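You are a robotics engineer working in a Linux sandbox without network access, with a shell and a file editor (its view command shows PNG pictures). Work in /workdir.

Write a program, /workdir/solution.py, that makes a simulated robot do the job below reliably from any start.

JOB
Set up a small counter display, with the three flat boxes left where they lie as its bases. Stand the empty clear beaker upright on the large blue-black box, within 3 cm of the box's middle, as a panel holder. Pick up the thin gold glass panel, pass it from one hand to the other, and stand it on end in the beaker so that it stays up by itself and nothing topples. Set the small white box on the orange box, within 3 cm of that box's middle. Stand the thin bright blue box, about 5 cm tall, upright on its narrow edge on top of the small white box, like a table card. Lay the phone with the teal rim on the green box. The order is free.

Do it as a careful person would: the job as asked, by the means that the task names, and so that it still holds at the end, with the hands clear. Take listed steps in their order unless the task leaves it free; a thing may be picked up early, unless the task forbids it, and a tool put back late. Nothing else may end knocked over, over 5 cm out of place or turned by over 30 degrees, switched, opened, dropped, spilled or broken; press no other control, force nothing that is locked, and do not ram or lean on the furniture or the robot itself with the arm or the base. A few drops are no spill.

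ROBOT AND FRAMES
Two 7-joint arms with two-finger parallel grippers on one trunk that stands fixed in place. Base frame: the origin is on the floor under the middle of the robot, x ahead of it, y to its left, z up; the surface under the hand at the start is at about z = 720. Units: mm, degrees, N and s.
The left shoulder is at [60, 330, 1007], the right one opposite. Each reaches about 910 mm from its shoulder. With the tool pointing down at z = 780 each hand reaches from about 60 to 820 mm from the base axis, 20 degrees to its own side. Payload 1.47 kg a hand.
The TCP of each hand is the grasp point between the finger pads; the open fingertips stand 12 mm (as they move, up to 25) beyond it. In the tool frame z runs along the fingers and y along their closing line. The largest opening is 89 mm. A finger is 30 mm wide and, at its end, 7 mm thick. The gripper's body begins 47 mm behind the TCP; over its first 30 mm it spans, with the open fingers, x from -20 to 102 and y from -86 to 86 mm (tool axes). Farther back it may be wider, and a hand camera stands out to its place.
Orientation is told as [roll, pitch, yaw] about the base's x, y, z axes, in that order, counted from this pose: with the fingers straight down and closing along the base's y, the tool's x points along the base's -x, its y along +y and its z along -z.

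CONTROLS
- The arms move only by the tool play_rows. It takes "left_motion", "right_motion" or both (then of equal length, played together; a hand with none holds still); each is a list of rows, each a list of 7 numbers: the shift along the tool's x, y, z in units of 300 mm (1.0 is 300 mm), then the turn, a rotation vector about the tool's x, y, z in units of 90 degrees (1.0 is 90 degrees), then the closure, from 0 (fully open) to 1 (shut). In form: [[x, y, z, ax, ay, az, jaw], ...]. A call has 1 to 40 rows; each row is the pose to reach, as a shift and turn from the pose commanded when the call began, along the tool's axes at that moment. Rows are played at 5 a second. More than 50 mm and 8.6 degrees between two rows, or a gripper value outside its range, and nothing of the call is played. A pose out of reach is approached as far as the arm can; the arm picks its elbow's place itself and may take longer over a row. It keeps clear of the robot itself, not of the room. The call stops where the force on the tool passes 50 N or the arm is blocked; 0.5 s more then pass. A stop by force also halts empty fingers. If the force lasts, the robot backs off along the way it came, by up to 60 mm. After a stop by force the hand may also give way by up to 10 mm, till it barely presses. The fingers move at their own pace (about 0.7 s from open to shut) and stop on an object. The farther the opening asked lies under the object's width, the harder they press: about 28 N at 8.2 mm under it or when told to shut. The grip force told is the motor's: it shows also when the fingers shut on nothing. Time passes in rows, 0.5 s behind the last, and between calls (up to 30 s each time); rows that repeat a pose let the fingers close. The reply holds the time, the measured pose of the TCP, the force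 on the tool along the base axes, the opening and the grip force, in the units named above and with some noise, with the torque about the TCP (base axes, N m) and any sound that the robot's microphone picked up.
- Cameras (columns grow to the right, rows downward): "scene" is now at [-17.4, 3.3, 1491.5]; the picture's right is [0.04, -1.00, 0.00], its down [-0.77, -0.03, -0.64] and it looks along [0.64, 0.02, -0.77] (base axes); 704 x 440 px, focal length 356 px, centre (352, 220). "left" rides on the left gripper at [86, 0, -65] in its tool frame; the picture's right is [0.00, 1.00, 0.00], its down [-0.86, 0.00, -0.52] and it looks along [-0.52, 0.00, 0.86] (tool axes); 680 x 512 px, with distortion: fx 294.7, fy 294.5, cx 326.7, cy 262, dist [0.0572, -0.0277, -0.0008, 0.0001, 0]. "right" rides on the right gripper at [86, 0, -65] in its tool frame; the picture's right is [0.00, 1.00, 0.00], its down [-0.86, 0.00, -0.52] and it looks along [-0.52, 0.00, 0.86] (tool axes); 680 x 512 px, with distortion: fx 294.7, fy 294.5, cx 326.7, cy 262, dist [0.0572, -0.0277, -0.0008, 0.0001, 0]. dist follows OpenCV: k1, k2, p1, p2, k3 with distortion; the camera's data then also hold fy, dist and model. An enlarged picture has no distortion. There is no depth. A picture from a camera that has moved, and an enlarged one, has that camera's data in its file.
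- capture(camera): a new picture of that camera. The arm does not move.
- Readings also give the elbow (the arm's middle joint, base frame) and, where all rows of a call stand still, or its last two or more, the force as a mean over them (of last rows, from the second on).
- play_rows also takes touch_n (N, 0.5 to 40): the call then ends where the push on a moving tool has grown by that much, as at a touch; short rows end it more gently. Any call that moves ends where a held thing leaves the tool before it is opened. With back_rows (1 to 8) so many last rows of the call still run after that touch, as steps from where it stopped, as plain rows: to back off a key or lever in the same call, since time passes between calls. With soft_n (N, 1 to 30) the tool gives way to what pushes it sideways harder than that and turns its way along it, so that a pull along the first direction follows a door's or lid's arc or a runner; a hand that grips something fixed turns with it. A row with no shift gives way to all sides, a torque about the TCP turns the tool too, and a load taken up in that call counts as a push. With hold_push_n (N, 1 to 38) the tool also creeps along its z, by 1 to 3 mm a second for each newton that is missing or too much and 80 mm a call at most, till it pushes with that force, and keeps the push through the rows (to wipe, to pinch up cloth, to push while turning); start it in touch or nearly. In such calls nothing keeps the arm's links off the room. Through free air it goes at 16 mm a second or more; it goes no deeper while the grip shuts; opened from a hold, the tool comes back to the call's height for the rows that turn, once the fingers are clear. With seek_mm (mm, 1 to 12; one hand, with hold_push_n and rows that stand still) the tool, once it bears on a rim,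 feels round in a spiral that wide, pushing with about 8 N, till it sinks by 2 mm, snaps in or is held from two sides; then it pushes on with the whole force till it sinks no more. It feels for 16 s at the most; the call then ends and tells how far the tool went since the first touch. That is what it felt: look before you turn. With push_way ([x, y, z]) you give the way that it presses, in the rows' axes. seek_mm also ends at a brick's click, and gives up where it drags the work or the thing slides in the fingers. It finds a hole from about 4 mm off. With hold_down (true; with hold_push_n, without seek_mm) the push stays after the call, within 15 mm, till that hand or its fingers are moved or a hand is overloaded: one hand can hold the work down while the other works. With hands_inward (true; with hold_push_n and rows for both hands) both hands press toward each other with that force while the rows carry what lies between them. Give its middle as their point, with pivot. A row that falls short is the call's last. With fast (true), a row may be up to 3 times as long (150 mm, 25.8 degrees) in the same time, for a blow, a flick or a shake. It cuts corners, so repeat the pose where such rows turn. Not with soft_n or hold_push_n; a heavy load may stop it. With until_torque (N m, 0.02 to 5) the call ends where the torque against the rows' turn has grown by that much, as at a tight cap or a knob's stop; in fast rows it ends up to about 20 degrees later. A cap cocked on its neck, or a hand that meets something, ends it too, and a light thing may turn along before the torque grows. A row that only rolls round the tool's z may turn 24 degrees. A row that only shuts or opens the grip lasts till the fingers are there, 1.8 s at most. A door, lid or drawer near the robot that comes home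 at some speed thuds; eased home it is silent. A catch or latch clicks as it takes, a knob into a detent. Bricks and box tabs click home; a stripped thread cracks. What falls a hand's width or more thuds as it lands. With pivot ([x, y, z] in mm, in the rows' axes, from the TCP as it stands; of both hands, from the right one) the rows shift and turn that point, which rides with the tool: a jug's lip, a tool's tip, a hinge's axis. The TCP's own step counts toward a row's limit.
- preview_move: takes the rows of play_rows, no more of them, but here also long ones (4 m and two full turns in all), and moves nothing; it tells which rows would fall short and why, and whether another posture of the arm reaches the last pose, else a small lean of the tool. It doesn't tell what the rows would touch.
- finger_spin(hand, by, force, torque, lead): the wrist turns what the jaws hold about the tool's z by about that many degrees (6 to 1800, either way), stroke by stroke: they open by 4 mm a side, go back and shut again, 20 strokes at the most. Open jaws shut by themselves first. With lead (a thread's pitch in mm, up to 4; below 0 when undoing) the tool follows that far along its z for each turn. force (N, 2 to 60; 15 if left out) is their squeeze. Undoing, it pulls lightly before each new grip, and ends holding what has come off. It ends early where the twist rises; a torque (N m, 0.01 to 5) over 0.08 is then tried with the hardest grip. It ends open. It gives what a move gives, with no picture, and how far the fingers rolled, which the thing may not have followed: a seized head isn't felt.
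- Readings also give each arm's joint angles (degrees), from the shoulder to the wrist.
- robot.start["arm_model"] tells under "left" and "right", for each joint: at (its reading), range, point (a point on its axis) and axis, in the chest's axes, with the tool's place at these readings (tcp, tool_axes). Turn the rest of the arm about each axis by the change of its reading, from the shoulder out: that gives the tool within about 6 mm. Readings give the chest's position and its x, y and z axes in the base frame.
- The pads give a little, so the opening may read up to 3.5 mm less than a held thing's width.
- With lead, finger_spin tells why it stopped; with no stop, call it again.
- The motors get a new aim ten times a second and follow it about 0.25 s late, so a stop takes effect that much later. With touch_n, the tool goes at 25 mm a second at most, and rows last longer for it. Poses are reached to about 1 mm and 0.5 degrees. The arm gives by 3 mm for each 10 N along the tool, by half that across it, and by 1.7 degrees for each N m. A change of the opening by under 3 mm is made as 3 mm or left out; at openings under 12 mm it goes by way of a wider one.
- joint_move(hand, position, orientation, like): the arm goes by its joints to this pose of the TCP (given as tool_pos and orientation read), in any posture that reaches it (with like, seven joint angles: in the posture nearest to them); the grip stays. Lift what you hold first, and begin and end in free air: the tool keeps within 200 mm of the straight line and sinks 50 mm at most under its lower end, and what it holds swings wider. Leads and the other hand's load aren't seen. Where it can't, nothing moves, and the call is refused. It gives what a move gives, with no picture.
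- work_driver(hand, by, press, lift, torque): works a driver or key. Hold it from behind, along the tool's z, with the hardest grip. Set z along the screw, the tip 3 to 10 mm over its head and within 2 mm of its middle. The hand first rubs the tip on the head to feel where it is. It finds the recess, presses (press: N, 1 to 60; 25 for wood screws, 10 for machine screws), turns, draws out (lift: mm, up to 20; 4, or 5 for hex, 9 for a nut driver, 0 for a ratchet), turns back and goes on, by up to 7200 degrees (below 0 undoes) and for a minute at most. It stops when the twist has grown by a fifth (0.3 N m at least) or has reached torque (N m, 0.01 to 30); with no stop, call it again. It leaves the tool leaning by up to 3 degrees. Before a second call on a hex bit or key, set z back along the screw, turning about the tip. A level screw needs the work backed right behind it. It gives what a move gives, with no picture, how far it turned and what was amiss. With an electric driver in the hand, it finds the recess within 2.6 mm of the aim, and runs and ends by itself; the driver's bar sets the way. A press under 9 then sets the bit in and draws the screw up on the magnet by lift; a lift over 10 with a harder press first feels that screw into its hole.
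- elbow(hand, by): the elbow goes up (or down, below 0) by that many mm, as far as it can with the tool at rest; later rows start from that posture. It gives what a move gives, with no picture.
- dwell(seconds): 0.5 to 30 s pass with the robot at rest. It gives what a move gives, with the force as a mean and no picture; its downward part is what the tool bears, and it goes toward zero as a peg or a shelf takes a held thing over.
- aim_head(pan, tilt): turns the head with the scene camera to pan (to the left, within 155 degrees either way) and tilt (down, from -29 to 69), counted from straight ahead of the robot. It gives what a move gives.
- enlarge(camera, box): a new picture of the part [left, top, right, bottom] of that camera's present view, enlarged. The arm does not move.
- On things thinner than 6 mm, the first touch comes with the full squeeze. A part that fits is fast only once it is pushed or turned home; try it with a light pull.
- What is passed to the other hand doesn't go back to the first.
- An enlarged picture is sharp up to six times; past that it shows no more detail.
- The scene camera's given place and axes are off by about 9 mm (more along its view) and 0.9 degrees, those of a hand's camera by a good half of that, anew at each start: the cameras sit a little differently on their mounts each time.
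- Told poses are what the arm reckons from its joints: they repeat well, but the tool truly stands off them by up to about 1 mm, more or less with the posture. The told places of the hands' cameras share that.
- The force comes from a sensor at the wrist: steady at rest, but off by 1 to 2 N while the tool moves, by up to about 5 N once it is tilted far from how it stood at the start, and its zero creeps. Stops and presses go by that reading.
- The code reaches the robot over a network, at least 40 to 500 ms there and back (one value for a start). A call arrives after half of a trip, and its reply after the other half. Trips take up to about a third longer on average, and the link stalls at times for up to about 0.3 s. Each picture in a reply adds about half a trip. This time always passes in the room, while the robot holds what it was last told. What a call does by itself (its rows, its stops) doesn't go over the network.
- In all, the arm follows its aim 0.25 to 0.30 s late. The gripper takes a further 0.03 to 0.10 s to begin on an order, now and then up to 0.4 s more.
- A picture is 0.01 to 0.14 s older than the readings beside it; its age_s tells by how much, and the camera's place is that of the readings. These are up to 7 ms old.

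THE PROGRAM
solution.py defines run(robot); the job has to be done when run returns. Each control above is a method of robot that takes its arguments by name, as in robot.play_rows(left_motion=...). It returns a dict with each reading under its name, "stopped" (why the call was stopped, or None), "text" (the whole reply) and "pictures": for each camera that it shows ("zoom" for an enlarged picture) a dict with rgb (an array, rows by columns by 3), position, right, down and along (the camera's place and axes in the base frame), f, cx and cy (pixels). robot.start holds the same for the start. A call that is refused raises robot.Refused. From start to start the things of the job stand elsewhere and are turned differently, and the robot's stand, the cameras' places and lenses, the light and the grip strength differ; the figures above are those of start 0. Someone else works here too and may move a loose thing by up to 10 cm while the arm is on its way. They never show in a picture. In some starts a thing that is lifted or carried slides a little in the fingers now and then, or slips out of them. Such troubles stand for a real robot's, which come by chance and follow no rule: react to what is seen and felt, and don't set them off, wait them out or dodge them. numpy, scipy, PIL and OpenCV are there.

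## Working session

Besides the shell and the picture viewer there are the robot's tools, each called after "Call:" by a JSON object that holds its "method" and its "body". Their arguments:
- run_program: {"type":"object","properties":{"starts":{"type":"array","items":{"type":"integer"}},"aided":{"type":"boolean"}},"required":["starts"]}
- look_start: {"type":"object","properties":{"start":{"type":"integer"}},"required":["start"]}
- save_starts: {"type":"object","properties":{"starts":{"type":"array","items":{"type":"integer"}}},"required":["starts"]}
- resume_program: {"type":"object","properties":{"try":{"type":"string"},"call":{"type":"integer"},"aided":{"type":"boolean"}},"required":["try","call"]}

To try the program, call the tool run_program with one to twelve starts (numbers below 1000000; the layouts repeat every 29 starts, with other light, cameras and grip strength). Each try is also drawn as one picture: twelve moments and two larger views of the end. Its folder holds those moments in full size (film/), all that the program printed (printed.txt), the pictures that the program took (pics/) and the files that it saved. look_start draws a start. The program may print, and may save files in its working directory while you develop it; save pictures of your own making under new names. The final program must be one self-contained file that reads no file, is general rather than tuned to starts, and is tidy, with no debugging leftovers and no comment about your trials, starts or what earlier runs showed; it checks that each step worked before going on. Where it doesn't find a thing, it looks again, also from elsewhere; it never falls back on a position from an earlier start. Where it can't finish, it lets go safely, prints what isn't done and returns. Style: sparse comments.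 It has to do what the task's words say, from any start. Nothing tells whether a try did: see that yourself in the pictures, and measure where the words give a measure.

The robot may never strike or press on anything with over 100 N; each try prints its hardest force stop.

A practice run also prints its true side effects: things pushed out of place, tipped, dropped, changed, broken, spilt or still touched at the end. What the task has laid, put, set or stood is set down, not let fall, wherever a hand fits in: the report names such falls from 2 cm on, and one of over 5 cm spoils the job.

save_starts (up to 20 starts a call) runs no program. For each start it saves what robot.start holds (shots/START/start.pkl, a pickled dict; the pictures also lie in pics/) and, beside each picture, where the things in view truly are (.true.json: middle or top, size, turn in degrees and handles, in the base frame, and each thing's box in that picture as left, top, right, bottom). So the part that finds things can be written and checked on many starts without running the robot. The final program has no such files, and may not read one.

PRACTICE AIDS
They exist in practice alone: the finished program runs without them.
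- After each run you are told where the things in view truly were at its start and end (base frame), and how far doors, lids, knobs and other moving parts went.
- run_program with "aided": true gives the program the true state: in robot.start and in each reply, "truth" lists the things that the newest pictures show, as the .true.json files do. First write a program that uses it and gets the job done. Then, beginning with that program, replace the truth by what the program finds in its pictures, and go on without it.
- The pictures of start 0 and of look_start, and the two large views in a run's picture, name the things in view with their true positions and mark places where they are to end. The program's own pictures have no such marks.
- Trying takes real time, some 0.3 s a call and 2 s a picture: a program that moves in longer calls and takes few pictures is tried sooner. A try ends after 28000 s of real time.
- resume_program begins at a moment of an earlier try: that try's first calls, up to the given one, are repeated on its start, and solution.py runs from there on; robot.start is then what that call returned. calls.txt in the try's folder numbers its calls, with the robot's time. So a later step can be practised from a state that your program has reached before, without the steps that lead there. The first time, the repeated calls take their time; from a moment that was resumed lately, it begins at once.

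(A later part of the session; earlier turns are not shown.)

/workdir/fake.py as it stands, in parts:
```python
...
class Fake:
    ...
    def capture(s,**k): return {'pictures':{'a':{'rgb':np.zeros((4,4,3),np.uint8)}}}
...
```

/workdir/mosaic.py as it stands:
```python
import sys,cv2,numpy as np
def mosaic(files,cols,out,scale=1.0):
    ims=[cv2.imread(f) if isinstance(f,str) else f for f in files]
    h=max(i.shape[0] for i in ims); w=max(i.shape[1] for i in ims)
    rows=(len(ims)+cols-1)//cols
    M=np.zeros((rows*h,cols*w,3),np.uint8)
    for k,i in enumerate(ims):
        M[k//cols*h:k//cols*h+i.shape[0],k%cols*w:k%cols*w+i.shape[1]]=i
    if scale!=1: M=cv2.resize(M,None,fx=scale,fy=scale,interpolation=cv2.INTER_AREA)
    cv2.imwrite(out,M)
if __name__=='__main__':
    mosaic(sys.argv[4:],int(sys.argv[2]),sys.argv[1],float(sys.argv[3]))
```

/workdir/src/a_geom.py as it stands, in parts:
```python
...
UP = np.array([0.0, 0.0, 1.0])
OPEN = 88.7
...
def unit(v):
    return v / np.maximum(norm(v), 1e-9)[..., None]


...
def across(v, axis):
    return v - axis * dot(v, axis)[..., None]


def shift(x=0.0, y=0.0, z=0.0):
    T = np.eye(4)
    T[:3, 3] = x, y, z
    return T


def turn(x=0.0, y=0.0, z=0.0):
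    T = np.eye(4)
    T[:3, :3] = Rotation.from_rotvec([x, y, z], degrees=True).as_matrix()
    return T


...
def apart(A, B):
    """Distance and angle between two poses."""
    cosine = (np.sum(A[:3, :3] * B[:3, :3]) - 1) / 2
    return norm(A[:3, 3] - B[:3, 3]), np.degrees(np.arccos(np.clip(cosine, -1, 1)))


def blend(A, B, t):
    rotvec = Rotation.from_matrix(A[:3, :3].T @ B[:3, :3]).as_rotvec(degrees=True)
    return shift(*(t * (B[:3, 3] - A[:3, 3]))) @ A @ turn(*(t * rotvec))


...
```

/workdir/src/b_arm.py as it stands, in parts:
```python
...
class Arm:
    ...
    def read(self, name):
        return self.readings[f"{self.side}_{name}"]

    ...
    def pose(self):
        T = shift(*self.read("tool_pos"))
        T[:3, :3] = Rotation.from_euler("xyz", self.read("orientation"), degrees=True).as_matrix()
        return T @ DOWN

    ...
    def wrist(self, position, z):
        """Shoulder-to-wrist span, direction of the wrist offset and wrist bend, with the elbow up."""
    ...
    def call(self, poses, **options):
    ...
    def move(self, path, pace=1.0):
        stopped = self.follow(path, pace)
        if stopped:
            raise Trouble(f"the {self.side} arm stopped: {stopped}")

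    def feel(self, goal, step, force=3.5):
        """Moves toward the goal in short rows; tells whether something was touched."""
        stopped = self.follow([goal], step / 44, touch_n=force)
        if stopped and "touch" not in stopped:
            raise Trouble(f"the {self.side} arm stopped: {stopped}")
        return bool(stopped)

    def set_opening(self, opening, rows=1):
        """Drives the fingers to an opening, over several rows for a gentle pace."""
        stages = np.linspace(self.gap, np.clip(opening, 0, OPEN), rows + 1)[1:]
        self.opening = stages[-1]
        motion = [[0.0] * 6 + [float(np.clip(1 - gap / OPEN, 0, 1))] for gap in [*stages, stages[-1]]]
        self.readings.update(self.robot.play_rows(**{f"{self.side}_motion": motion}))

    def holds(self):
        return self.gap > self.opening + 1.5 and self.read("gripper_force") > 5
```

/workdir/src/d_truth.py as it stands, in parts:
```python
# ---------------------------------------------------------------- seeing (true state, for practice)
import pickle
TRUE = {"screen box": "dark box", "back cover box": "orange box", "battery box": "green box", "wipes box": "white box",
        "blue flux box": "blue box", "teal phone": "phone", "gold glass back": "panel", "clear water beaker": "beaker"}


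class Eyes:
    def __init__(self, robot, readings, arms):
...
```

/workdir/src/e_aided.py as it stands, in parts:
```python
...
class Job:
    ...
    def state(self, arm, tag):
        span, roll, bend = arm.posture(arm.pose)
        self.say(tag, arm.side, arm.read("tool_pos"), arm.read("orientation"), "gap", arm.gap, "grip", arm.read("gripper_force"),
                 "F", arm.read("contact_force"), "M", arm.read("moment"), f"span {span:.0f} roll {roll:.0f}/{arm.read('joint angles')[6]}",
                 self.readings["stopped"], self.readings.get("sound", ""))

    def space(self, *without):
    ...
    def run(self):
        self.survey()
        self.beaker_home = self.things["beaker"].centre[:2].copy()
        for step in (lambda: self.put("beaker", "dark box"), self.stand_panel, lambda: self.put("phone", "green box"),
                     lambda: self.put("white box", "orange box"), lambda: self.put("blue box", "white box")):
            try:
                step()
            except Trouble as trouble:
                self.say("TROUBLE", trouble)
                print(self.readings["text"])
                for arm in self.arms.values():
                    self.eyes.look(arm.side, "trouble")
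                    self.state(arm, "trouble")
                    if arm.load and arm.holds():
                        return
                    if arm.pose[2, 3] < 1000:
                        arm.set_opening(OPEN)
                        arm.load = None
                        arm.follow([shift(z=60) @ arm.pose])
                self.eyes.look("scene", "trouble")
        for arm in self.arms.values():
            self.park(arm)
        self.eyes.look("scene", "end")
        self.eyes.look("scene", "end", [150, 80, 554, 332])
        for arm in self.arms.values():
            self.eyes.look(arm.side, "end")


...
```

Call:
{"method": "run_program", "body": {"starts": [0], "aided": true}}

```text
start 0: the program ran to its end; ended at 72 s after 38 calls; force stops 0; side effects: beaker is still touched; picture: runs/007_start0/film.png
truly, at the start (base frame, mm): clear water beaker middle [490.0, -150.0, 778.0], turned 90.0 degrees; screen box middle [503.0, 10.0, 737.0], turned -29.0 degrees; gold glass back middle [730.0, -50.0, 816.0], turned 90.0 degrees; wipes box middle [650.0, 269.0, 733.0], turned -74.0 degrees; back cover box middle [433.0, 334.0, 732.0], turned 25.0 degrees; blue flux box middle [604.0, 388.0, 745.0], turned -52.0 degrees; teal phone middle [735.0, 63.0, 724.0], turned -99.0 degrees; battery box middle [514.0, -360.0, 731.0], turned 20.0 degrees
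truly, at the end (base frame, mm): clear water beaker middle [504.0, 10.0, 813.0], turned -29.0 degrees; screen box middle [503.0, 10.0, 737.0], turned -29.0 degrees; gold glass back middle [730.0, -50.0, 816.0], turned 90.0 degrees; wipes box middle [650.0, 269.0, 733.0], turned -74.0 degrees; back cover box middle [433.0, 334.0, 732.0], turned 25.0 degrees; blue flux box middle [604.0, 388.0, 745.0], turned -52.0 degrees; teal phone middle [735.0, 63.0, 724.0], turned -99.0 degrees; battery box middle [514.0, -360.0, 731.0], turned 20.0 degrees; cotton bud pot middle [730.0, -50.0, 767.0], turned 90.0 degrees; black circuit board middle [700.0, -165.0, 721.0], turned 82.0 degrees; gold phone middle [705.0, -300.0, 723.0], turned -180.0 degrees; steel screw dish middle [885.0, 45.0, 728.0], turned 90.0 degrees; charge key middle [666.0, -575.0, 742.0], slid to -0.0 (shut 0.0, open 2.0); white back cover middle [885.0, 185.0, 722.0], turned 94.0 degrees; black port tester middle [898.0, -155.0, 736.0], turned 136.0 degrees; new phone battery pull tab middle [833.0, 290.0, 722.0], turned to -9.0 degrees (shut -9.0, open 180.0)
truly, parts that move: charge key slides from 0 (shut) to 2 (open) mm: -0 at the start, -0 to -0 on the way, -0 at the end; new phone battery pull tab turns from -9 (shut) to 180 (open) degrees: -9 at the start, -9 to -9 on the way, -9 at the end; ports drawer slides from 0 (shut) to 105 (open) mm: 0 at the start, 0 to 0 on the way, 0 at the end; brackets drawer slides from 0 (shut) to 105 (open) mm: 0 at the start, 0 to 0 on the way, 0 at the end; new phone battery lead turns from -10 (shut) to 170 (open) degrees: -0.1 at the start, -0.1 to -0.1 on the way, -0.1 at the end; alcohol pump dish slides from 0 (shut) to 4 (open) mm: -0 at the start, -0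 to -0 on the way, -0 at the end; flat phone battery lead turns from -10 (shut) to 170 (open) degrees: -0.1 at the start, -0.1 to -0.1 on the way, -0.1 at the end
oll 19/19.6 None 
[40] survey right [558.6, -39.9, 980.5] [12.1, 0.0, -89.9] gap 88.7 grip 0.2 F [-0.6, 0.1, 0.1] M [-0.02, -0.07, 0.0] span 500 roll -54/-50.4 None 
[44] survey right [420.9, -130.5, 1010.8] [0.2, 0.2, 0.0] gap 88.7 grip 0.1 F [0.1, 0.0, -0.2] M [0.0, 0.02, 0.0] span 420 roll -151/-154.6 None 
[47] pick beaker left cost 0.0 own 0.0
[60] gripped left [489.7, -150.8, 811.8] [0.4, 0.1, -104.7] gap 79.0 grip 26.7 F [-0.1, 0.0, 0.2] M [0.03, -0.01, 0.0] span 570 roll 124/93.3 None 
[61] lifted left [490.4, -150.7, 861.1] [0.4, 0.1, -104.7] gap 79.0 grip 26.9 F [0.1, 0.0, -0.9] M [0.0, 0.01, 0.0] span 577 roll 124/94.4 None 
   truth lifted beaker clear water beaker ([490.0, -150.0, 827.0], 90.0, 0) [769.0, 884.0]
   truth over beaker clear water beaker ([503.0, 10.0, 852.0], -29.0, 1) [794.0, 910.0]
[68] over left [503.0, 10.4, 886.6] [-0.1, -0.2, 135.9] gap 79.0 grip 26.8 F [-0.1, 0.2, -0.7] M [-0.03, -0.03, 0.0] span 488 roll -8/-39.6 None 
[72] TROUBLE the left arm stopped: stopped in row 5 (left hand): the force on the tool changed by as much as was asked; the commanded pose now lies on the row's line, as far along as the tool got
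t: 72.2
left_tool_pos: [503.5, 10.9, 847.2]
left_orientation: [-0.1, -0.2, 136.0]
left_contact_force: [-0.1, 0.2, 0.2]
left_moment: [0.0, -0.03, 0.0]
left_finger_gap: 79.0
left_gripper_force: 26.4
left_joint angles: [93.3, 50.7, -72.8, 104.3, 52.9, 67.8, -41.3]
left_elbow: [97.1, 90.8, 1181.0]
right_tool_pos: [380.1, -440.2, 1040.5]
right_orientation: [0.1, 0.0, -90.1]
right_contact_force: [-0.1, 0.2, 0.1]
right_moment: [-0.03, -0.02, 0.0]
right_finger_gap: 88.7
right_gripper_force: 0.0
right_joint angles: [-16.3, -27.6, -2.2, 130.9, -1.1, 76.6, -107.8]
right_elbow: [-26.0, -307.0, 1291.2]
left joints allow a turn about the tool's z of: [150.0, -220.0]
chest position: [0.1, 0.0, 1006.9]
chest axes: [[1.0, 0.0, 0.0], [0.0, 1.0, 0.0], [0.0, 0.0, 1.0]]
head pan, tilt: [0.0, 50.1]
stopped in row 5 (left hand): the force on the tool changed by as much as was asked; the commanded pose now lies on the row's line, as far along as the tool got
   truth trouble clear water beaker ([504.0, 10.0, 813.0], -29.0, 0) [755.0, 871.0]
[72] trouble left [503.5, 10.9, 847.2] [-0.1, -0.2, 136.0] gap 79.0 grip 26.4 F [-0.1, 0.2, 0.2] M [0.0, -0.03, 0.0] span 479 roll -8/-41.3 stopped in row 5 (left hand): the force on the tool changed by as much as was asked; the commanded pose now lies on the row's line, as far along as the tool got
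```

```bash
cd /workdir; python3 - <<'E'
s=open('src/b_arm.py').read()
s=s.replace('''if stopped and "touch" not in stopped:''','''if stopped and "as much as was asked" not in stopped:''')
s=s.replace('''    def holds(self):''','''    def swivel(self):
        """How far the elbow hangs under its highest place, in mm."""
        T = self.pose
        line = T[:3, 3] - self.TOOL * T[:3, 2] + self.OFFSET * self.wrist(T[:3, 3], T[:3, 2])[1] - self.shoulder
        out = across(self.read("elbow") - self.shoulder, unit(line))
        return np.degrees(np.arctan2(self.sign * out @ unit(np.cross(UP, line)), out @ unit(across(UP, unit(line)))))

    def holds(self):''')
open('src/b_arm.py','w').write(s)
s=open('src/d_truth.py').read()
s=s.replace("import pickle\n","import pickle\nDBG = open('dbg.txt', 'w')\ndef print(*a):\n    DBG.write(' '.join(map(str, a)) + '\\n'); DBG.flush()\n")
open('src/d_truth.py','w').write(s)
s=open('src/e_aided.py').read()
s=s.replace('''[6]}",
                 self.readings["stopped"], self''','''[6]} sw {arm.swivel():.0f}",
                 (self.readings["stopped"] or "")[:60], self''')
s=s.replace('''                print(self.readings["text"])\n''','''                print(self.readings["text"].split("head pan")[1])\n''')
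open('src/e_aided.py','w').write(s)
E
cat src/a_geom.py src/b_arm.py src/c_plan.py src/d_truth.py src/e_aided.py > solution.py
```

```text
(no output)
```

Call:
{"method": "run_program", "body": {"starts": [0], "aided": true}}

```text
start 0: the program ran to its end; ended at 205 s after 126 calls; force stops 0; side effects: glued back went back to the first hand; picture: runs/008_start0/film.png
truly, at the start (base frame, mm): clear water beaker middle [490.0, -150.0, 778.0], turned 90.0 degrees; screen box middle [503.0, 10.0, 737.0], turned -29.0 degrees; gold glass back middle [730.0, -50.0, 816.0], turned 90.0 degrees; wipes box middle [650.0, 269.0, 733.0], turned -74.0 degrees; back cover box middle [433.0, 334.0, 732.0], turned 25.0 degrees; blue flux box middle [604.0, 388.0, 745.0], turned -52.0 degrees; teal phone middle [735.0, 63.0, 724.0], turned -99.0 degrees; battery box middle [514.0, -360.0, 731.0], turned 20.0 degrees
truly, at the end (base frame, mm): clear water beaker middle [503.0, 11.0, 813.0], turned -26.0 degrees; screen box middle [503.0, 10.0, 737.0], turned -29.0 degrees; gold glass back middle [504.0, 10.0, 856.0], turned -54.0 degrees; wipes box middle [432.0, 333.0, 758.0], turned -65.0 degrees; back cover box middle [433.0, 334.0, 732.0], turned 25.0 degrees; blue flux box middle [432.0, 332.0, 796.0], turned -65.0 degrees; teal phone middle [735.0, 63.0, 724.0], turned -99.0 degrees; battery box middle [514.0, -360.0, 731.0], turned 20.0 degrees; red phone middle [500.0, 600.0, 724.0], turned 90.0 degrees; charge key middle [666.0, -575.0, 742.0], slid to -0.0 (shut 0.0, open 2.0)
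truly, parts that move: charge key slides from 0 (shut) to 2 (open) mm: -0 at the start, -0 to -0 on the way, -0 at the end; new phone battery pull tab turns from -9 (shut) to 180 (open) degrees: -9 at the start, -9 to -9 on the way, -9 at the end; ports drawer slides from 0 (shut) to 105 (open) mm: 0 at the start, 0 to 0 on the way, 0 at the end; brackets drawer slides from 0 (shut) to 105 (open) mm: 0 at the start, 0 to 0 on the way, 0 at the end; new phone battery lead turns from -10 (shut) to 170 (open) degrees: -0.1 at the start, -0.1 to -0.1 on the way, -0.1 at the end; alcohol pump dish slides from 0 (shut) to 4 (open) mm: -0 at the start, -0 to -0 on the way, -0 at the end; flat phone battery lead turns from -10 (shut) to 170 (open) degrees: -0.1 at the start, -0.1 to -0.1 on the way, -0.1 at the end; scrap drawer slides from 0 (shut) to 105 (open) mm: 0 at the start, 0 to 0 on the way, 0 at the end
```

```bash
cd /workdir; cut -c1-210 $(ls -d runs/* | tail -1)/dbg.txt
```

```text
[6] survey left [420.4, 130.1, 1009.9] [-0.1, 0.0, 0.0] gap 88.7 grip 0.0 F [-0.3, -0.2, 0.3] M [0.03, -0.05, 0.0] span 419 roll -151/-141.8 sw 13  
[10] survey left [560.2, 40.3, 980.6] [-12.1, -0.1, 90.1] gap 88.7 grip 0.1 F [-0.5, -0.4, -0.3] M [0.04, -0.09, 0.01] span 502 roll -54/-62.8 sw -13  
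[14] survey left [639.6, 200.2, 979.1] [0.2, 19.9, -180.0] gap 88.7 grip 0.2 F [-0.2, 0.2, -0.3] M [-0.03, -0.05, -0.01] span 475 roll 18/2.2 sw -18  
[18] survey left [519.5, 329.7, 1000.5] [0.3, 0.2, -90.0] gap 88.7 grip 0.1 F [-0.1, -0.1, 0.0] M [0.02, -0.01, 0.0] span 451 roll 90/75.4 sw -21  
[32] survey right [520.0, -330.1, 999.4] [0.0, 0.2, 90.0] gap 88.7 grip 0.1 F [-0.3, 0.1, 0.0] M [-0.01, -0.04, 0.01] span 452 roll 90/90.4 sw 0  
[36] survey right [639.8, -199.2, 980.1] [-0.1, 19.8, 179.9] gap 88.7 grip 0.1 F [-0.6, 0.2, 0.2] M [-0.03, -0.07, -0.01] span 477 roll 18/19.3 sw 1  
[40] survey right [559.9, -40.7, 979.8] [12.1, 0.2, -89.8] gap 88.7 grip 0.0 F [-0.5, 0.1, 0.0] M [-0.01, -0.07, -0.01] span 500 roll -54/-50.7 sw 5  
[44] survey right [419.2, -130.2, 1009.9] [-0.2, -0.2, -0.1] gap 88.7 grip 0.1 F [0.0, 0.0, -0.1] M [0.01, -0.01, 0.01] span 418 roll -151/-153.9 sw -4  
[47] pick beaker left cost 0.0 own 0.0
[60] gripped left [490.4, -150.4, 811.8] [0.2, -0.3, -105.0] gap 78.7 grip 25.9 F [-0.2, 0.2, 0.4] M [0.01, -0.01, 0.0] span 570 roll 123/92.4 sw -72  
[61] lifted left [490.6, -150.9, 861.6] [0.2, -0.3, -104.9] gap 78.7 grip 26.1 F [-0.3, 0.0, -0.3] M [0.0, -0.04, 0.0] span 577 roll 123/93.8 sw -71  
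   truth lifted beaker clear water beaker ([491.0, -150.0, 828.0], 90.0, 0) [770.0, 885.0]
   truth over beaker clear water beaker ([503.0, 10.0, 852.0], -29.0, 0) [794.0, 910.0]
[67] over left [502.7, 10.0, 886.0] [0.1, -0.1, 136.0] gap 78.7 grip 26.0 F [0.0, -0.1, -0.8] M [0.01, 0.0, 0.0] span 487 roll -8/-40.8 sw -53  
[72] down True expected 846.1 left [503.9, 10.2, 846.5] [0.0, -0.1, 136.0] gap 78.7 grip 26.4 F [-2.2, 1.1, 5.0] M [-0.02, -0.11, -0.01] span 479 roll -8/-42.0 sw -53 stopped in row 7 (left hand): the force on 
   truth left beaker clear water beaker ([504.0, 10.0, 813.0], -29.0, 0) [755.0, 870.0]
[75] pick panel right cost 2.2 own 0.8
[91] gripped right [730.1, -92.6, 819.9] [0.0, -19.6, 90.0] gap 70.7 grip 25.9 F [0.1, 0.4, 0.3] M [-0.06, 0.02, 0.0] span 613 roll 94/96.3 sw 6  
[93] lifted right [730.4, -93.0, 869.5] [0.0, -19.6, 90.0] gap 70.7 grip 26.9 F [0.4, 0.6, -0.5] M [-0.08, 0.05, 0.01] span 618 roll 96/98.1 sw 6  
   truth lifted panel gold glass back ([730.0, -50.0, 866.0], 90.0, 0) [865.0, 867.0]
   truth lifted panel cotton bud pot ([730.0, -50.0, 768.0], 90.0, 0) [720.0, 815.0]
[93] handover 3.428849561253842 [[1.0, 0.0, 0.0, 420.0], [0.0, 0.87, -0.5, -150.0], [0.0, 0.5, 0.87, 880.0]]
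[97] offering right [419.2, -189.9, 860.6] [0.2, -50.0, 89.9] gap 70.7 grip 26.1 F [0.0, 0.6, -0.3] M [-0.08, 0.0, 0.01] span 288 roll 41/41.5 sw -0  
   truth offer gold glass back ([419.0, -151.0, 879.0], 90.0, 30) [841.0, 918.0]
   truth offered gold glass back ([419.0, -151.0, 880.0], 90.0, 30) [841.0, 919.0]
[104] around False left [419.9, -93.4, 912.7] [0.2, 59.7, 90.4] gap 88.7 grip 0.0 F [-0.5, -0.1, 0.6] M [0.08, -0.04, 0.06] span 349 roll -132/-131.4 sw 18  
[107] taken left [419.7, -93.1, 912.9] [0.2, 59.7, 90.4] gap 70.7 grip 27.3 F [-0.7, 0.1, 0.7] M [0.09, -0.04, 0.08] span 349 roll -132/-131.3 sw 18  
[107] taken right [419.4, -189.8, 860.9] [0.1, -50.0, 89.9] gap 70.7 grip 26.1 F [0.4, 0.4, 0.0] M [-0.15, 0.03, 0.01] span 288 roll 41/41.5 sw -0  
   truth over beaker gold glass back ([504.0, 10.0, 968.0], -76.0, 90) [894.0, 1043.0]
   truth over beaker gold glass back ([504.0, 9.0, 968.0], -74.0, 90) [894.0, 1043.0]
[123] over beaker left [504.3, 9.7, 1034.9] [-0.2, -0.3, 90.2] gap 70.7 grip 28.3 F [0.1, -0.1, -0.7] M [0.02, 0.01, -0.01] span 546 roll -54/-38.6 sw 28  
[126] in False left 99.6 left [504.9, 10.5, 999.6] [-0.1, -0.3, 90.2] gap 70.7 grip 27.8 F [0.1, -0.2, -0.3] M [0.03, 0.01, 0.0] span 529 roll -54/-37.5 sw 28  
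   truth inserting gold glass back ([504.0, 10.0, 933.0], -72.0, 90) [858.0, 1008.0]
[129] in False left 59.6 left [504.4, 10.2, 959.6] [-0.1, -0.3, 90.2] gap 70.7 grip 28.1 F [0.1, 0.1, -0.4] M [-0.01, 0.0, 0.0] span 512 roll -54/-36.4 sw 28  
   truth inserting gold glass back ([504.0, 10.0, 893.0], -72.0, 90) [819.0, 968.0]
[131] in False left 25.5 left [504.8, 10.5, 925.5] [-0.1, -0.2, 89.8] gap 70.7 grip 27.7 F [0.2, 0.0, 0.0] M [-0.04, -0.04, 0.01] span 500 roll -54/-33.6 sw 32  
   truth inserting clear water beaker ([504.0, 11.0, 813.0], -26.0, 0) [755.0, 870.0]
   truth inserting gold glass back ([504.0, 10.0, 859.0], -74.0, 90) [784.0, 934.0]
[132] in True left 23.3 left [504.7, 10.3, 923.3] [-0.2, -0.3, 89.7] gap 70.7 grip 27.7 F [0.4, 0.1, 0.7] M [0.02, 0.04, 0.0] span 499 roll -54/-33.4 sw 32 stopped in row 3 (left hand): the force on the tool ch
   truth inserting clear water beaker ([504.0, 11.0, 812.0], -26.0, 0) [755.0, 870.0]
   truth inserting gold glass back ([504.0, 10.0, 857.0], -76.0, 91) [782.0, 931.0]
   truth left panel clear water beaker ([504.0, 11.0, 813.0], -26.0, 0) [755.0, 870.0]
   truth left panel gold glass back ([504.0, 10.0, 857.0], -77.0, 91) [782.0, 931.0]
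[136] pick phone right cost 5.6 own 5.0
[146] TROUBLE the right arm stopped: stopped in row 4 (right hand): the arm was blocked (hand on something outside); the commanded pose is now the measured one
, tilt: [0.0, 50.1]
stops so far: 1
stopped in row 4 (right hand): the arm was blocked (hand on something outside); the commanded pose is now the measured one
   truth trouble clear water beaker ([503.0, 11.0, 812.0], -26.0, 0) [755.0, 870.0]
   truth trouble gold glass back ([503.0, 10.0, 856.0], -54.0, 91) [781.0, 931.0]
[146] trouble left [378.0, 439.2, 1039.6] [-0.3, 0.1, 90.2] gap 88.7 grip 0.0 F [0.1, -0.1, -0.4] M [0.01, 0.0, 0.0] span 381 roll -109/-67.5 sw 61 stopped in row 4 (right hand): the arm was blocked (hand on  
   truth trouble clear water beaker ([503.0, 11.0, 813.0], -26.0, 0) [755.0, 870.0]
   truth trouble gold glass back ([503.0, 10.0, 856.0], -55.0, 91) [781.0, 931.0]
[146] trouble right [723.4, 64.3, 784.9] [0.1, 37.9, 167.1] gap 88.3 grip 0.1 F [-1.2, 0.6, 0.0] M [-0.07, -0.14, -0.03] span 602 roll 83/86.3 sw 11 stopped in row 4 (right hand): the arm was blocked (hand on  
   truth trouble gold glass back ([504.0, 10.0, 856.0], -54.0, 91) [781.0, 931.0]
[149] pick white box left cost 0.2 own 0.2
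[164] gripped left [652.8, 269.7, 749.8] [0.0, -10.1, -164.0] gap 40.9 grip 21.2 F [-0.1, 0.0, 0.0] M [-0.01, -0.02, 0.0] span 561 roll 18/40.1 sw 40  
[166] lifted left [652.4, 269.8, 800.3] [0.0, -10.1, -164.0] gap 40.9 grip 22.0 F [0.1, 0.0, -0.3] M [0.0, 0.02, 0.0] span 563 roll 19/39.7 sw 40  
   truth lifted white box wipes box ([650.0, 269.0, 783.0], -74.0, 0) [770.0, 796.0]
   truth over white box wipes box ([432.0, 333.0, 797.0], -65.0, 0) [784.0, 810.0]
[169] over left [434.4, 335.1, 813.9] [-0.2, -10.0, -154.9] gap 40.9 grip 21.8 F [0.4, 0.3, -0.2] M [-0.04, 0.05, 0.0] span 345 roll 19/31.0 sw 13  
[173] down True expected 774.6 left [434.7, 334.4, 774.8] [0.1, -9.9, -155.0] gap 40.9 grip 21.7 F [0.1, 0.2, -0.2] M [-0.03, 0.02, 0.01] span 339 roll 18/38.5 sw 19 stopped in row 6 (left hand): the force on t
   truth left white box wipes box ([432.0, 333.0, 758.0], -65.0, 0) [745.0, 771.0]
[178] pick blue box left cost 0.2 own 0.2
[187] gripped left [605.9, 388.5, 763.1] [0.0, -9.8, -142.3] gap 14.9 grip 21.2 F [0.3, 0.2, -0.1] M [-0.04, 0.03, -0.01] span 510 roll 26/2.8 sw -38  
[188] lifted left [605.9, 388.1, 814.1] [0.0, -9.7, -142.3] gap 14.9 grip 21.1 F [0.1, 0.0, -0.5] M [0.0, 0.01, -0.01] span 513 roll 27/5.2 sw -36  
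   truth lifted blue box blue flux box ([604.0, 387.0, 796.0], -52.0, 0) [771.0, 821.0]
   truth over blue box blue flux box ([431.0, 334.0, 835.0], -65.0, 1) [810.0, 860.0]
[191] over left [432.6, 334.2, 853.0] [-0.1, -10.0, -154.9] gap 14.9 grip 20.9 F [0.1, 0.0, -0.6] M [0.0, 0.01, -0.01] span 352 roll 19/12.1 sw -8  
[196] down True expected 814.1 left [433.7, 333.0, 814.0] [-0.1, -9.9, -154.9] gap 14.9 grip 21.6 F [0.2, -0.2, 0.8] M [0.05, 0.0, -0.01] span 343 roll 19/31.0 sw 12 stopped in row 6 (left hand): the force on t
   truth left blue box blue flux box ([432.0, 332.0, 796.0], -65.0, 0) [771.0, 821.0]
```

```bash
cd /workdir; cat > show.py <<'E'
import pickle,sys,cv2
from mosaic import mosaic
log=pickle.load(open(sys.argv[1]+'/log.pkl','rb'))
if len(sys.argv)==2: print([(k,e['camera'][0],e['tag']) for k,e in enumerate(log)])
else:
    ims=[]
    for k in sys.argv[2:]:
        e=log[int(k)]; im=cv2.imdecode(e['picture']['rgb'],1)[...,::-1].copy(); cv2.putText(im,f"{k} {e['camera']} {e['tag']}",(5,18),0,.6,(255,0,255),2); ims.append(im)
    mosaic(ims,3 if len(ims)>4 else 2,'v/m.png',0.72 if len(ims)>4 else 1)
E
python3 show.py runs/008_start0; grep -n "" runs/008_start0/calls.txt | sed -n '68,90p' | tr '\n' ';'; ls -la --time-style=full-iso runs/008_start0 | cut -c30-
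```

```text
[(0, 'l', 'survey'), (1, 'l', 'survey'), (2, 'l', 'survey'), (3, 'l', 'survey'), (4, 'r', 'survey'), (5, 'r', 'survey'), (6, 'r', 'survey'), (7, 'r', 'survey'), (8, 's', 'survey'), (9, 's', 'survey'), (10, 'l', 'hover beaker'), (11, 'l', 'around beaker'), (12, 'l', 'lifted beaker'), (13, 'l', 'over beaker'), (14, 's', 'over beaker'), (15, 'l', 'left beaker'), (16, 'r', 'hover panel'), (17, 'r', 'around panel'), (18, 'r', 'lifted panel'), (19, 'r', 'offer'), (20, 'l', 'offered'), (21, 'l', 'around offered'), (22, 'l', 'taken'), (23, 'l', 'over beaker'), (24, 'l', 'over beaker'), (25, 's', 'over beaker'), (26, 'l', 'inserting'), (27, 'l', 'inserting'), (28, 'l', 'inserting'), (29, 'l', 'inserting'), (30, 'l', 'left panel'), (31, 'r', 'hover phone'), (32, 'l', 'trouble'), (33, 'r', 'trouble'), (34, 's', 'trouble'), (35, 'l', 'hover white box'), (36, 'l', 'around white box'), (37, 'l', 'lifted white box'), (38, 'l', 'over white box'), (39, 's', 'over white box'), (40, 'l', 'left white box'), (41, 'l', 'hover blue box'), (42, 'l', 'around blue box'), (43, 'l', 'lifted blue box'), (44, 'l', 'over blue box'), (45, 's', 'over blue box'), (46, 'l', 'left blue box'), (47, 's', 'end'), (48, 's', 'end'), (49, 'l', 'end'), (50, 'r', 'end')]
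68:68 123.0 s capture;69:69 126.1 s play_rows;70:70 126.2 s capture;71:71 128.6 s play_rows;72:72 128.7 s capture;73:73 130.8 s play_rows;74:74 131.0 s capture;75:75 132.2 s play_rows;76:76 132.4 s capture;77:77 134.3 s play_rows;78:78 135.9 s play_rows;79:79 136.1 s capture;80:80 139.7 s play_rows;81:81 144.6 s play_rows;82:82 144.7 s capture;83:83 146.1 s play_rows;84:84 146.2 s capture;85:85 146.5 s capture;86:86 147.6 s play_rows;87:87 149.1 s play_rows;88:88 149.2 s capture;89:89 153.9 s play_rows;90:90 158.2 s play_rows;
4096 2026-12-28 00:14:28.294284806 +0000 .
4096 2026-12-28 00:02:40.654254959 +0000 ..
2505 1970-01-01 00:00:00.000000000 +0000 calls.txt
8429 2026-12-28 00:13:55.590283427 +0000 dbg.txt
4096 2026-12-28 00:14:28.282284806 +0000 film
9052 1970-01-01 00:00:00.000000000 +0000 film.png
1037 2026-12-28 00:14:10.502284056 +0000 log.pkl
4096 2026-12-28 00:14:10.459187622 +0000 pics
   0 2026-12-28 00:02:41.146254980 +0000 printed.txt
4218 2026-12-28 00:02:40.661860091 +0000 solution.py
```

```bash
cd /workdir; python3 show.py runs/008_start0 10 16 19 20 23 29 31 34 48
```

```text
(no output)
```

View /workdir/v/m.png

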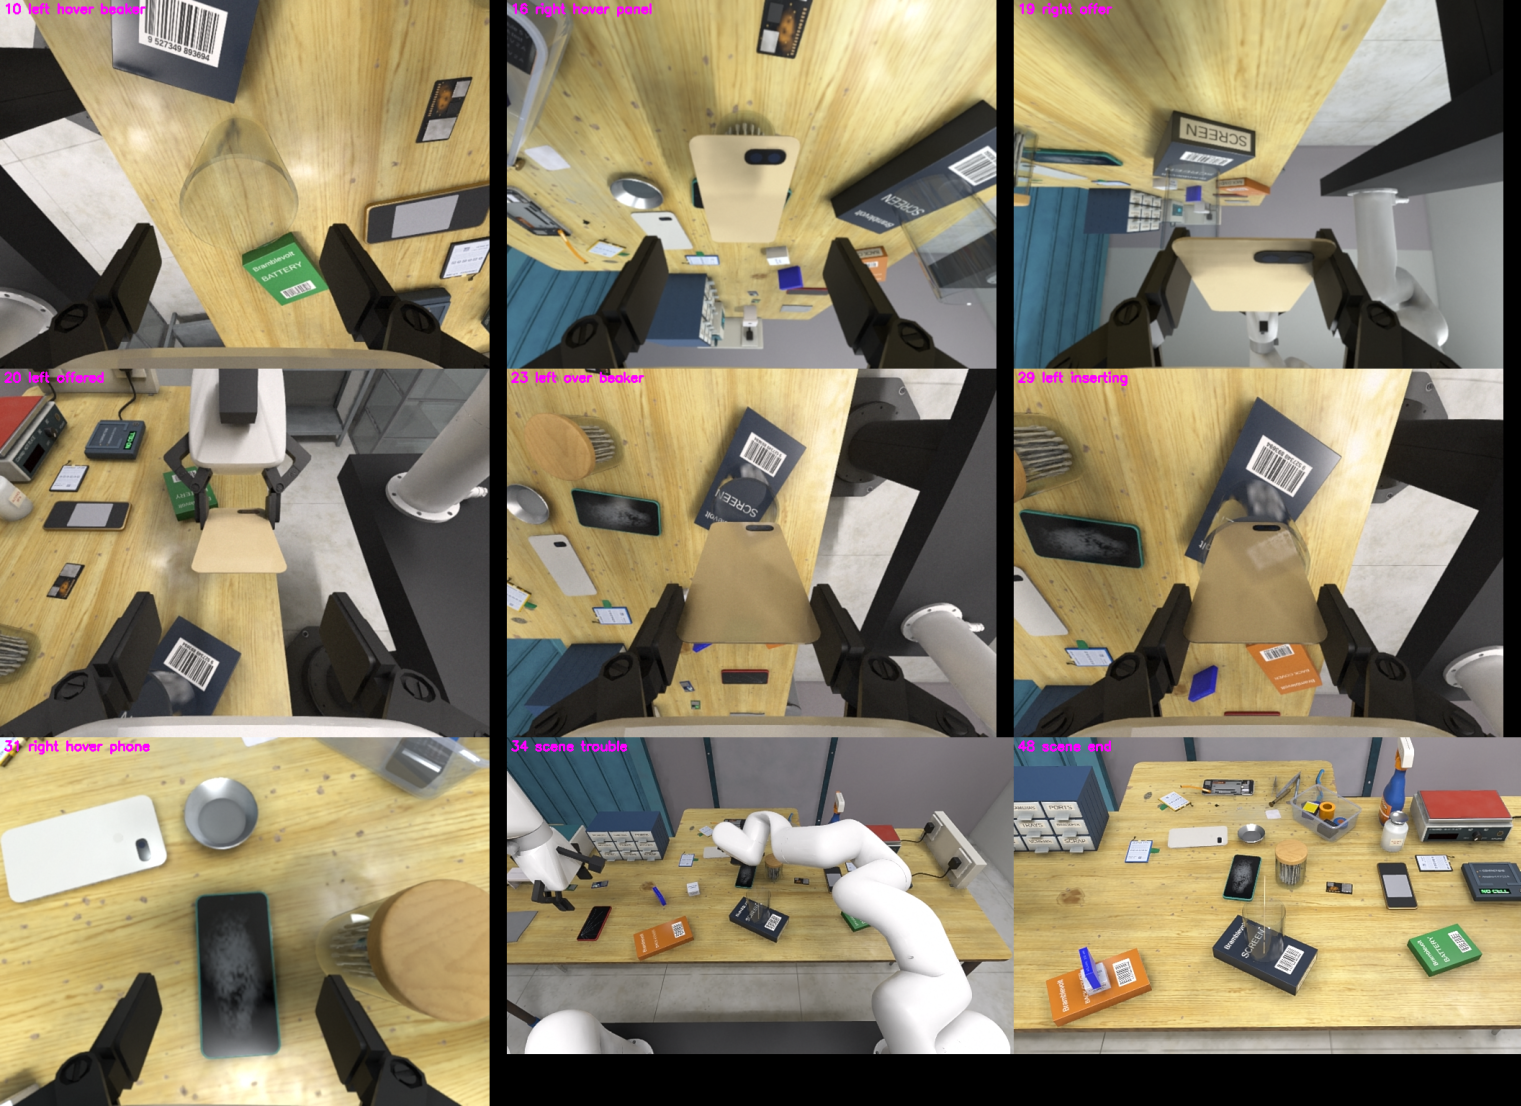

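```bash
cd /workdir; sed -n '60,69p' runs/008_start0/calls.txt | tr '\n' ';'; cat > src/x_ins.py <<'E'
def run(robot):
    rd=dict(robot.start); rd["arm_model"]={"left":{"point":[[60,330,0]]}}
    a=Arm(robot,rd,"left"); a.opening=62
    def st(tag):
        tr=[(t['centre'],t['yaw'],t['tilt']) for t in robot.capture(camera='left')['truth'] if 'beaker' in t['name']] if tag[0]=='!' else ''
        print(tag,f"left {a.pose[2,3]-899.7:.1f}",a.read('orientation')[2],a.read('contact_force'),a.read('moment')[2],tr)
    a.move([a.pose@turn(z=-YAW)]); P=a.pose
    a.move([shift(z=-45)@P]); st('a')
    a.feel(shift(z=-140)@P@turn(z=-TWIST),3,3); st('!3N')
    for f in (4,8,14):
        a.feel(shift(z=-12)@a.pose,1,f); st(f'!{f}N')
    a.set_opening(OPEN,3); a.move([shift(z=60)@a.pose])
E
(cat src/a_geom.py src/b_arm.py src/x_ins.py; echo "YAW,TWIST=9.6,0") > solution.py
```

```text
60 109.5 s play_rows;61 109.6 s capture;62 115.2 s play_rows;63 116.4 s play_rows;64 121.2 s play_rows;65 121.3 s capture;66 122.6 s play_rows;67 122.8 s capture;68 123.0 s capture;69 126.1 s play_rows;
```

Call:
{"method": "resume_program", "body": {"try": "008_start0", "call": 66, "aided": true}}

```text
start 0: the program ran to its end; ended at 139 s after 12 calls; force stops 0; side effects: none; picture: runs/009_start0/film.png
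truly, at the start (base frame, mm): clear water beaker middle [490.0, -150.0, 778.0], turned 90.0 degrees; screen box middle [503.0, 10.0, 737.0], turned -29.0 degrees; gold glass back middle [730.0, -50.0, 816.0], turned 90.0 degrees; wipes box middle [650.0, 269.0, 733.0], turned -74.0 degrees; back cover box middle [433.0, 334.0, 732.0], turned 25.0 degrees; blue flux box middle [604.0, 388.0, 745.0], turned -52.0 degrees; teal phone middle [735.0, 63.0, 724.0], turned -99.0 degrees; battery box middle [514.0, -360.0, 731.0], turned 20.0 degrees
truly, at the end (base frame, mm): clear water beaker middle [504.0, 11.0, 813.0], turned -29.0 degrees; screen box middle [503.0, 10.0, 737.0], turned -29.0 degrees; gold glass back middle [505.0, 9.0, 901.0], turned -77.0 degrees; wipes box middle [650.0, 269.0, 733.0], turned -74.0 degrees; back cover box middle [433.0, 334.0, 732.0], turned 25.0 degrees; blue flux box middle [604.0, 388.0, 745.0], turned -52.0 degrees; teal phone middle [735.0, 63.0, 724.0], turned -99.0 degrees; battery box middle [514.0, -360.0, 731.0], turned 20.0 degrees; cotton bud pot middle [730.0, -50.0, 768.0], turned 90.0 degrees; black circuit board middle [700.0, -165.0, 721.0], turned 82.0 degrees; charge key middle [666.0, -575.0, 742.0], slid to -0.0 (shut 0.0, open 2.0)
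truly, parts that move: charge key slides from 0 (shut) to 2 (open) mm: -0 at the start, -0 to -0 on the way, -0 at the end; new phone battery pull tab turns from -9 (shut) to 180 (open) degrees: -9 at the start, -9 to -9 on the way, -9 at the end; ports drawer slides from 0 (shut) to 105 (open) mm: 0 at the start, 0 to 0 on the way, 0 at the end; brackets drawer slides from 0 (shut) to 105 (open) mm: 0 at the start, 0 to 0 on the way, 0 at the end; alcohol pump dish slides from 0 (shut) to 4 (open) mm: -0 at the start, -0 to -0 on the way, -0 at the end
a left 90.1 99.8 [-0.1, 0.1, -0.3] 0.0 
!3N left 68.4 99.8 [0.0, 0.1, 0.6] 0.0 [([504.0, 10.0, 812.0], -29.0, 0)]
!4N left 68.3 99.8 [-0.1, 0.1, 0.8] 0.0 [([504.0, 10.0, 812.0], -29.0, 0)]
!8N left 68.0 99.7 [0.0, -0.1, 1.4] 0.0 [([504.0, 10.0, 812.0], -29.0, 0)]
!14N left 67.6 99.7 [-0.4, -0.5, 2.3] 0.0 [([504.0, 11.0, 812.0], -29.0, 0)]
```

```bash
cd /workdir; cat > src/x_ins.py <<'E'
def run(robot):
    rd=dict(robot.start); rd["arm_model"]={"left":{"point":[[60,330,0]]}}
    a=Arm(robot,rd,"left"); a.opening=62
    def st(tag):
        tr=[(t['centre'],t['yaw'],t['tilt']) for t in robot.capture(camera='left')['truth'] if 'beaker' in t['name']] if tag[0]=='!' else ''
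        print(tag,f"left {a.pose[2,3]-899.7:.1f}",a.read('orientation')[2],a.read('contact_force'),a.read('moment')[2],tr)
    a.move([a.pose@turn(z=-YAW)]); P=a.pose
    a.move([shift(z=-45)@P]); st('a')
    for k in range(6):
        t=a.feel(shift(z=-20)@a.pose@turn(z=-20*RATE),3,3); st(f'!{t}')
    a.set_opening(OPEN,3); a.move([shift(z=60)@a.pose])
E
(cat src/a_geom.py src/b_arm.py src/x_ins.py; echo "YAW,RATE=-12,1.0") > solution.py
```

```text
(no output)
```

Call:
{"method": "resume_program", "body": {"try": "008_start0", "call": 66, "aided": true}}

```text
start 0: the program ran to its end; ended at 147 s after 16 calls; force stops 0; side effects: none; picture: runs/010_start0/film.png
truly, at the start (base frame, mm): clear water beaker middle [490.0, -150.0, 778.0], turned 90.0 degrees; screen box middle [503.0, 10.0, 737.0], turned -29.0 degrees; gold glass back middle [730.0, -50.0, 816.0], turned 90.0 degrees; wipes box middle [650.0, 269.0, 733.0], turned -74.0 degrees; back cover box middle [433.0, 334.0, 732.0], turned 25.0 degrees; blue flux box middle [604.0, 388.0, 745.0], turned -52.0 degrees; teal phone middle [735.0, 63.0, 724.0], turned -99.0 degrees; battery box middle [514.0, -360.0, 731.0], turned 20.0 degrees
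truly, at the end (base frame, mm): clear water beaker middle [504.0, 9.0, 813.0], turned -22.0 degrees; screen box middle [503.0, 10.0, 737.0], turned -29.0 degrees; gold glass back middle [504.0, 10.0, 901.0], turned -64.0 degrees; wipes box middle [650.0, 269.0, 733.0], turned -74.0 degrees; back cover box middle [433.0, 334.0, 732.0], turned 25.0 degrees; blue flux box middle [604.0, 388.0, 745.0], turned -52.0 degrees; teal phone middle [735.0, 63.0, 724.0], turned -99.0 degrees; battery box middle [514.0, -360.0, 731.0], turned 20.0 degrees; cotton bud pot middle [730.0, -50.0, 768.0], turned 90.0 degrees; black circuit board middle [700.0, -165.0, 721.0], turned 82.0 degrees; charge key middle [666.0, -575.0, 742.0], slid to -0.0 (shut 0.0, open 2.0)
truly, parts that move: charge key slides from 0 (shut) to 2 (open) mm: -0 at the start, -0 to -0 on the way, -0 at the end
a left 89.7 78.3 [-0.1, 0.1, -0.1] 0.0 
!False left 70.2 98.2 [0.1, -0.3, -0.5] -0.01 [([504.0, 10.0, 813.0], -29.0, 0)]
!True left 68.5 99.9 [-0.1, 0.0, 0.3] 0.02 [([504.0, 9.0, 812.0], -28.0, 0)]
!True left 68.4 100.7 [0.1, 0.0, 0.3] 0.0 [([504.0, 9.0, 813.0], -27.0, 0)]
!True left 68.2 103.2 [0.2, -0.2, 0.3] -0.01 [([504.0, 9.0, 812.0], -25.0, 0)]
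!True left 68.3 103.7 [0.1, 0.1, 0.5] -0.01 [([504.0, 9.0, 812.0], -24.0, 0)]
!True left 68.2 106.1 [0.0, 0.0, 0.2] 0.01 [([504.0, 9.0, 812.0], -22.0, 0)]
```

```bash
cd /workdir; sed -n '33,40p' runs/008_start0/calls.txt | tr '\n' ';'; cat > src/x_g.py <<'E'
def run(robot):
    rd=dict(robot.start); rd["arm_model"]={"left":{"point":[[60,330,0]]}}
    a=Arm(robot,rd,"left"); a.opening=69
    P=a.pose
    a.set_opening(OPEN)
    print('swivel',a.swivel(),a.read('elbow'),a.read('joint angles'),rd['t'])
    rd.update(robot.elbow(hand='left',by=200)); print('swivel',a.swivel(),a.read('elbow'),a.read('joint angles'),rd['t'],apart(P,a.pose),rd['stopped'])
    for k in range(10):
        a.opening=OPEN; a.call([a.pose,a.pose,blend(a.pose,P@turn(z=-3.2*k),1)]); a.set_opening(69,3); g=a.gap
        rd.update(robot.dwell(seconds=0.5)); g2=a.gap
        tr=[(t['centre'],t['yaw']) for t in robot.capture(camera='left')['truth'] if 'beaker' in t['name']] if k%3==0 else ''
        print(a.read('orientation')[2],g,g2,a.gap,a.read('gripper_force'),tr)
    a.set_opening(OPEN,3); a.move([shift(z=60)@a.pose])
E
(cat src/a_geom.py src/b_arm.py src/x_g.py) > solution.py
```

```text
33 67.3 s play_rows;34 67.4 s capture;35 67.6 s capture;36 70.2 s play_rows;37 72.2 s play_rows;38 73.6 s play_rows;39 75.3 s play_rows;40 75.4 s capture;
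```

Call:
{"method": "resume_program", "body": {"try": "008_start0", "call": 37, "aided": true}}

```text
start 0: the program ran to its end; ended at 124 s after 38 calls; force stops 0; side effects: none; picture: runs/011_start0/film.png
truly, at the start (base frame, mm): clear water beaker middle [490.0, -150.0, 778.0], turned 90.0 degrees; screen box middle [503.0, 10.0, 737.0], turned -29.0 degrees; gold glass back middle [730.0, -50.0, 816.0], turned 90.0 degrees; wipes box middle [650.0, 269.0, 733.0], turned -74.0 degrees; back cover box middle [433.0, 334.0, 732.0], turned 25.0 degrees; blue flux box middle [604.0, 388.0, 745.0], turned -52.0 degrees; teal phone middle [735.0, 63.0, 724.0], turned -99.0 degrees; battery box middle [514.0, -360.0, 731.0], turned 20.0 degrees
truly, at the end (base frame, mm): clear water beaker middle [503.0, 9.0, 813.0], turned -29.0 degrees; screen box middle [503.0, 10.0, 737.0], turned -29.0 degrees; gold glass back middle [730.0, -50.0, 816.0], turned 90.0 degrees; wipes box middle [650.0, 269.0, 733.0], turned -74.0 degrees; back cover box middle [433.0, 334.0, 732.0], turned 25.0 degrees; blue flux box middle [604.0, 388.0, 745.0], turned -52.0 degrees; teal phone middle [735.0, 63.0, 724.0], turned -99.0 degrees; battery box middle [514.0, -360.0, 731.0], turned 20.0 degrees; cotton bud pot middle [730.0, -50.0, 767.0], turned 90.0 degrees; black circuit board middle [700.0, -165.0, 721.0], turned 82.0 degrees; gold phone middle [705.0, -300.0, 723.0], turned -180.0 degrees; charge key middle [666.0, -575.0, 742.0], slid to -0.0 (shut 0.0, open 2.0)
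truly, parts that move: charge key slides from 0 (shut) to 2 (open) mm: -0 at the start, -0 to -0 on the way, -0 at the end; new phone battery pull tab turns from -9 (shut) to 180 (open) degrees: -9 at the start, -9 to -9 on the way, -9 at the end; ports drawer slides from 0 (shut) to 105 (open) mm: 0 at the start, 0 to 0 on the way, 0 at the end; brackets drawer slides from 0 (shut) to 105 (open) mm: 0 at the start, 0 to 0 on the way, 0 at the end; alcohol pump dish slides from 0 (shut) to 4 (open) mm: -0 at the start, -0 to -0 on the way, -0 at the end
swivel -52.717538470366755 [95.1, 87.1, 1175.0] [93.6, 52.3, -74.0, 104.0, 54.5, 69.0, -42.0] 73.4
swivel -14.580240731343242 [159.0, 190.8, 1251.0] [63.7, 25.8, -31.0, 107.7, 16.6, 51.1, -19.5] 75.0 (np.float64(0.9273618495495336), np.float64(0.22376282752529614)) None
136.0 78.7 78.7 78.7 26.9 [([504.0, 9.0, 813.0], -29.0)]
139.0 79.0 79.0 79.0 26.4 
142.7 78.7 78.7 78.7 26.0 
145.2 78.4 78.4 78.4 26.9 [([504.0, 10.0, 813.0], -29.0)]
149.0 77.5 77.5 77.5 27.1 
151.8 77.2 77.2 77.2 26.6 
155.4 78.1 78.1 78.1 27.0 [([504.0, 10.0, 813.0], -29.0)]
158.5 78.7 78.7 78.7 26.0 
161.5 78.7 78.7 78.7 24.1 
164.8 79.0 79.0 79.0 27.2 [([503.0, 9.0, 813.0], -29.0)]
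```

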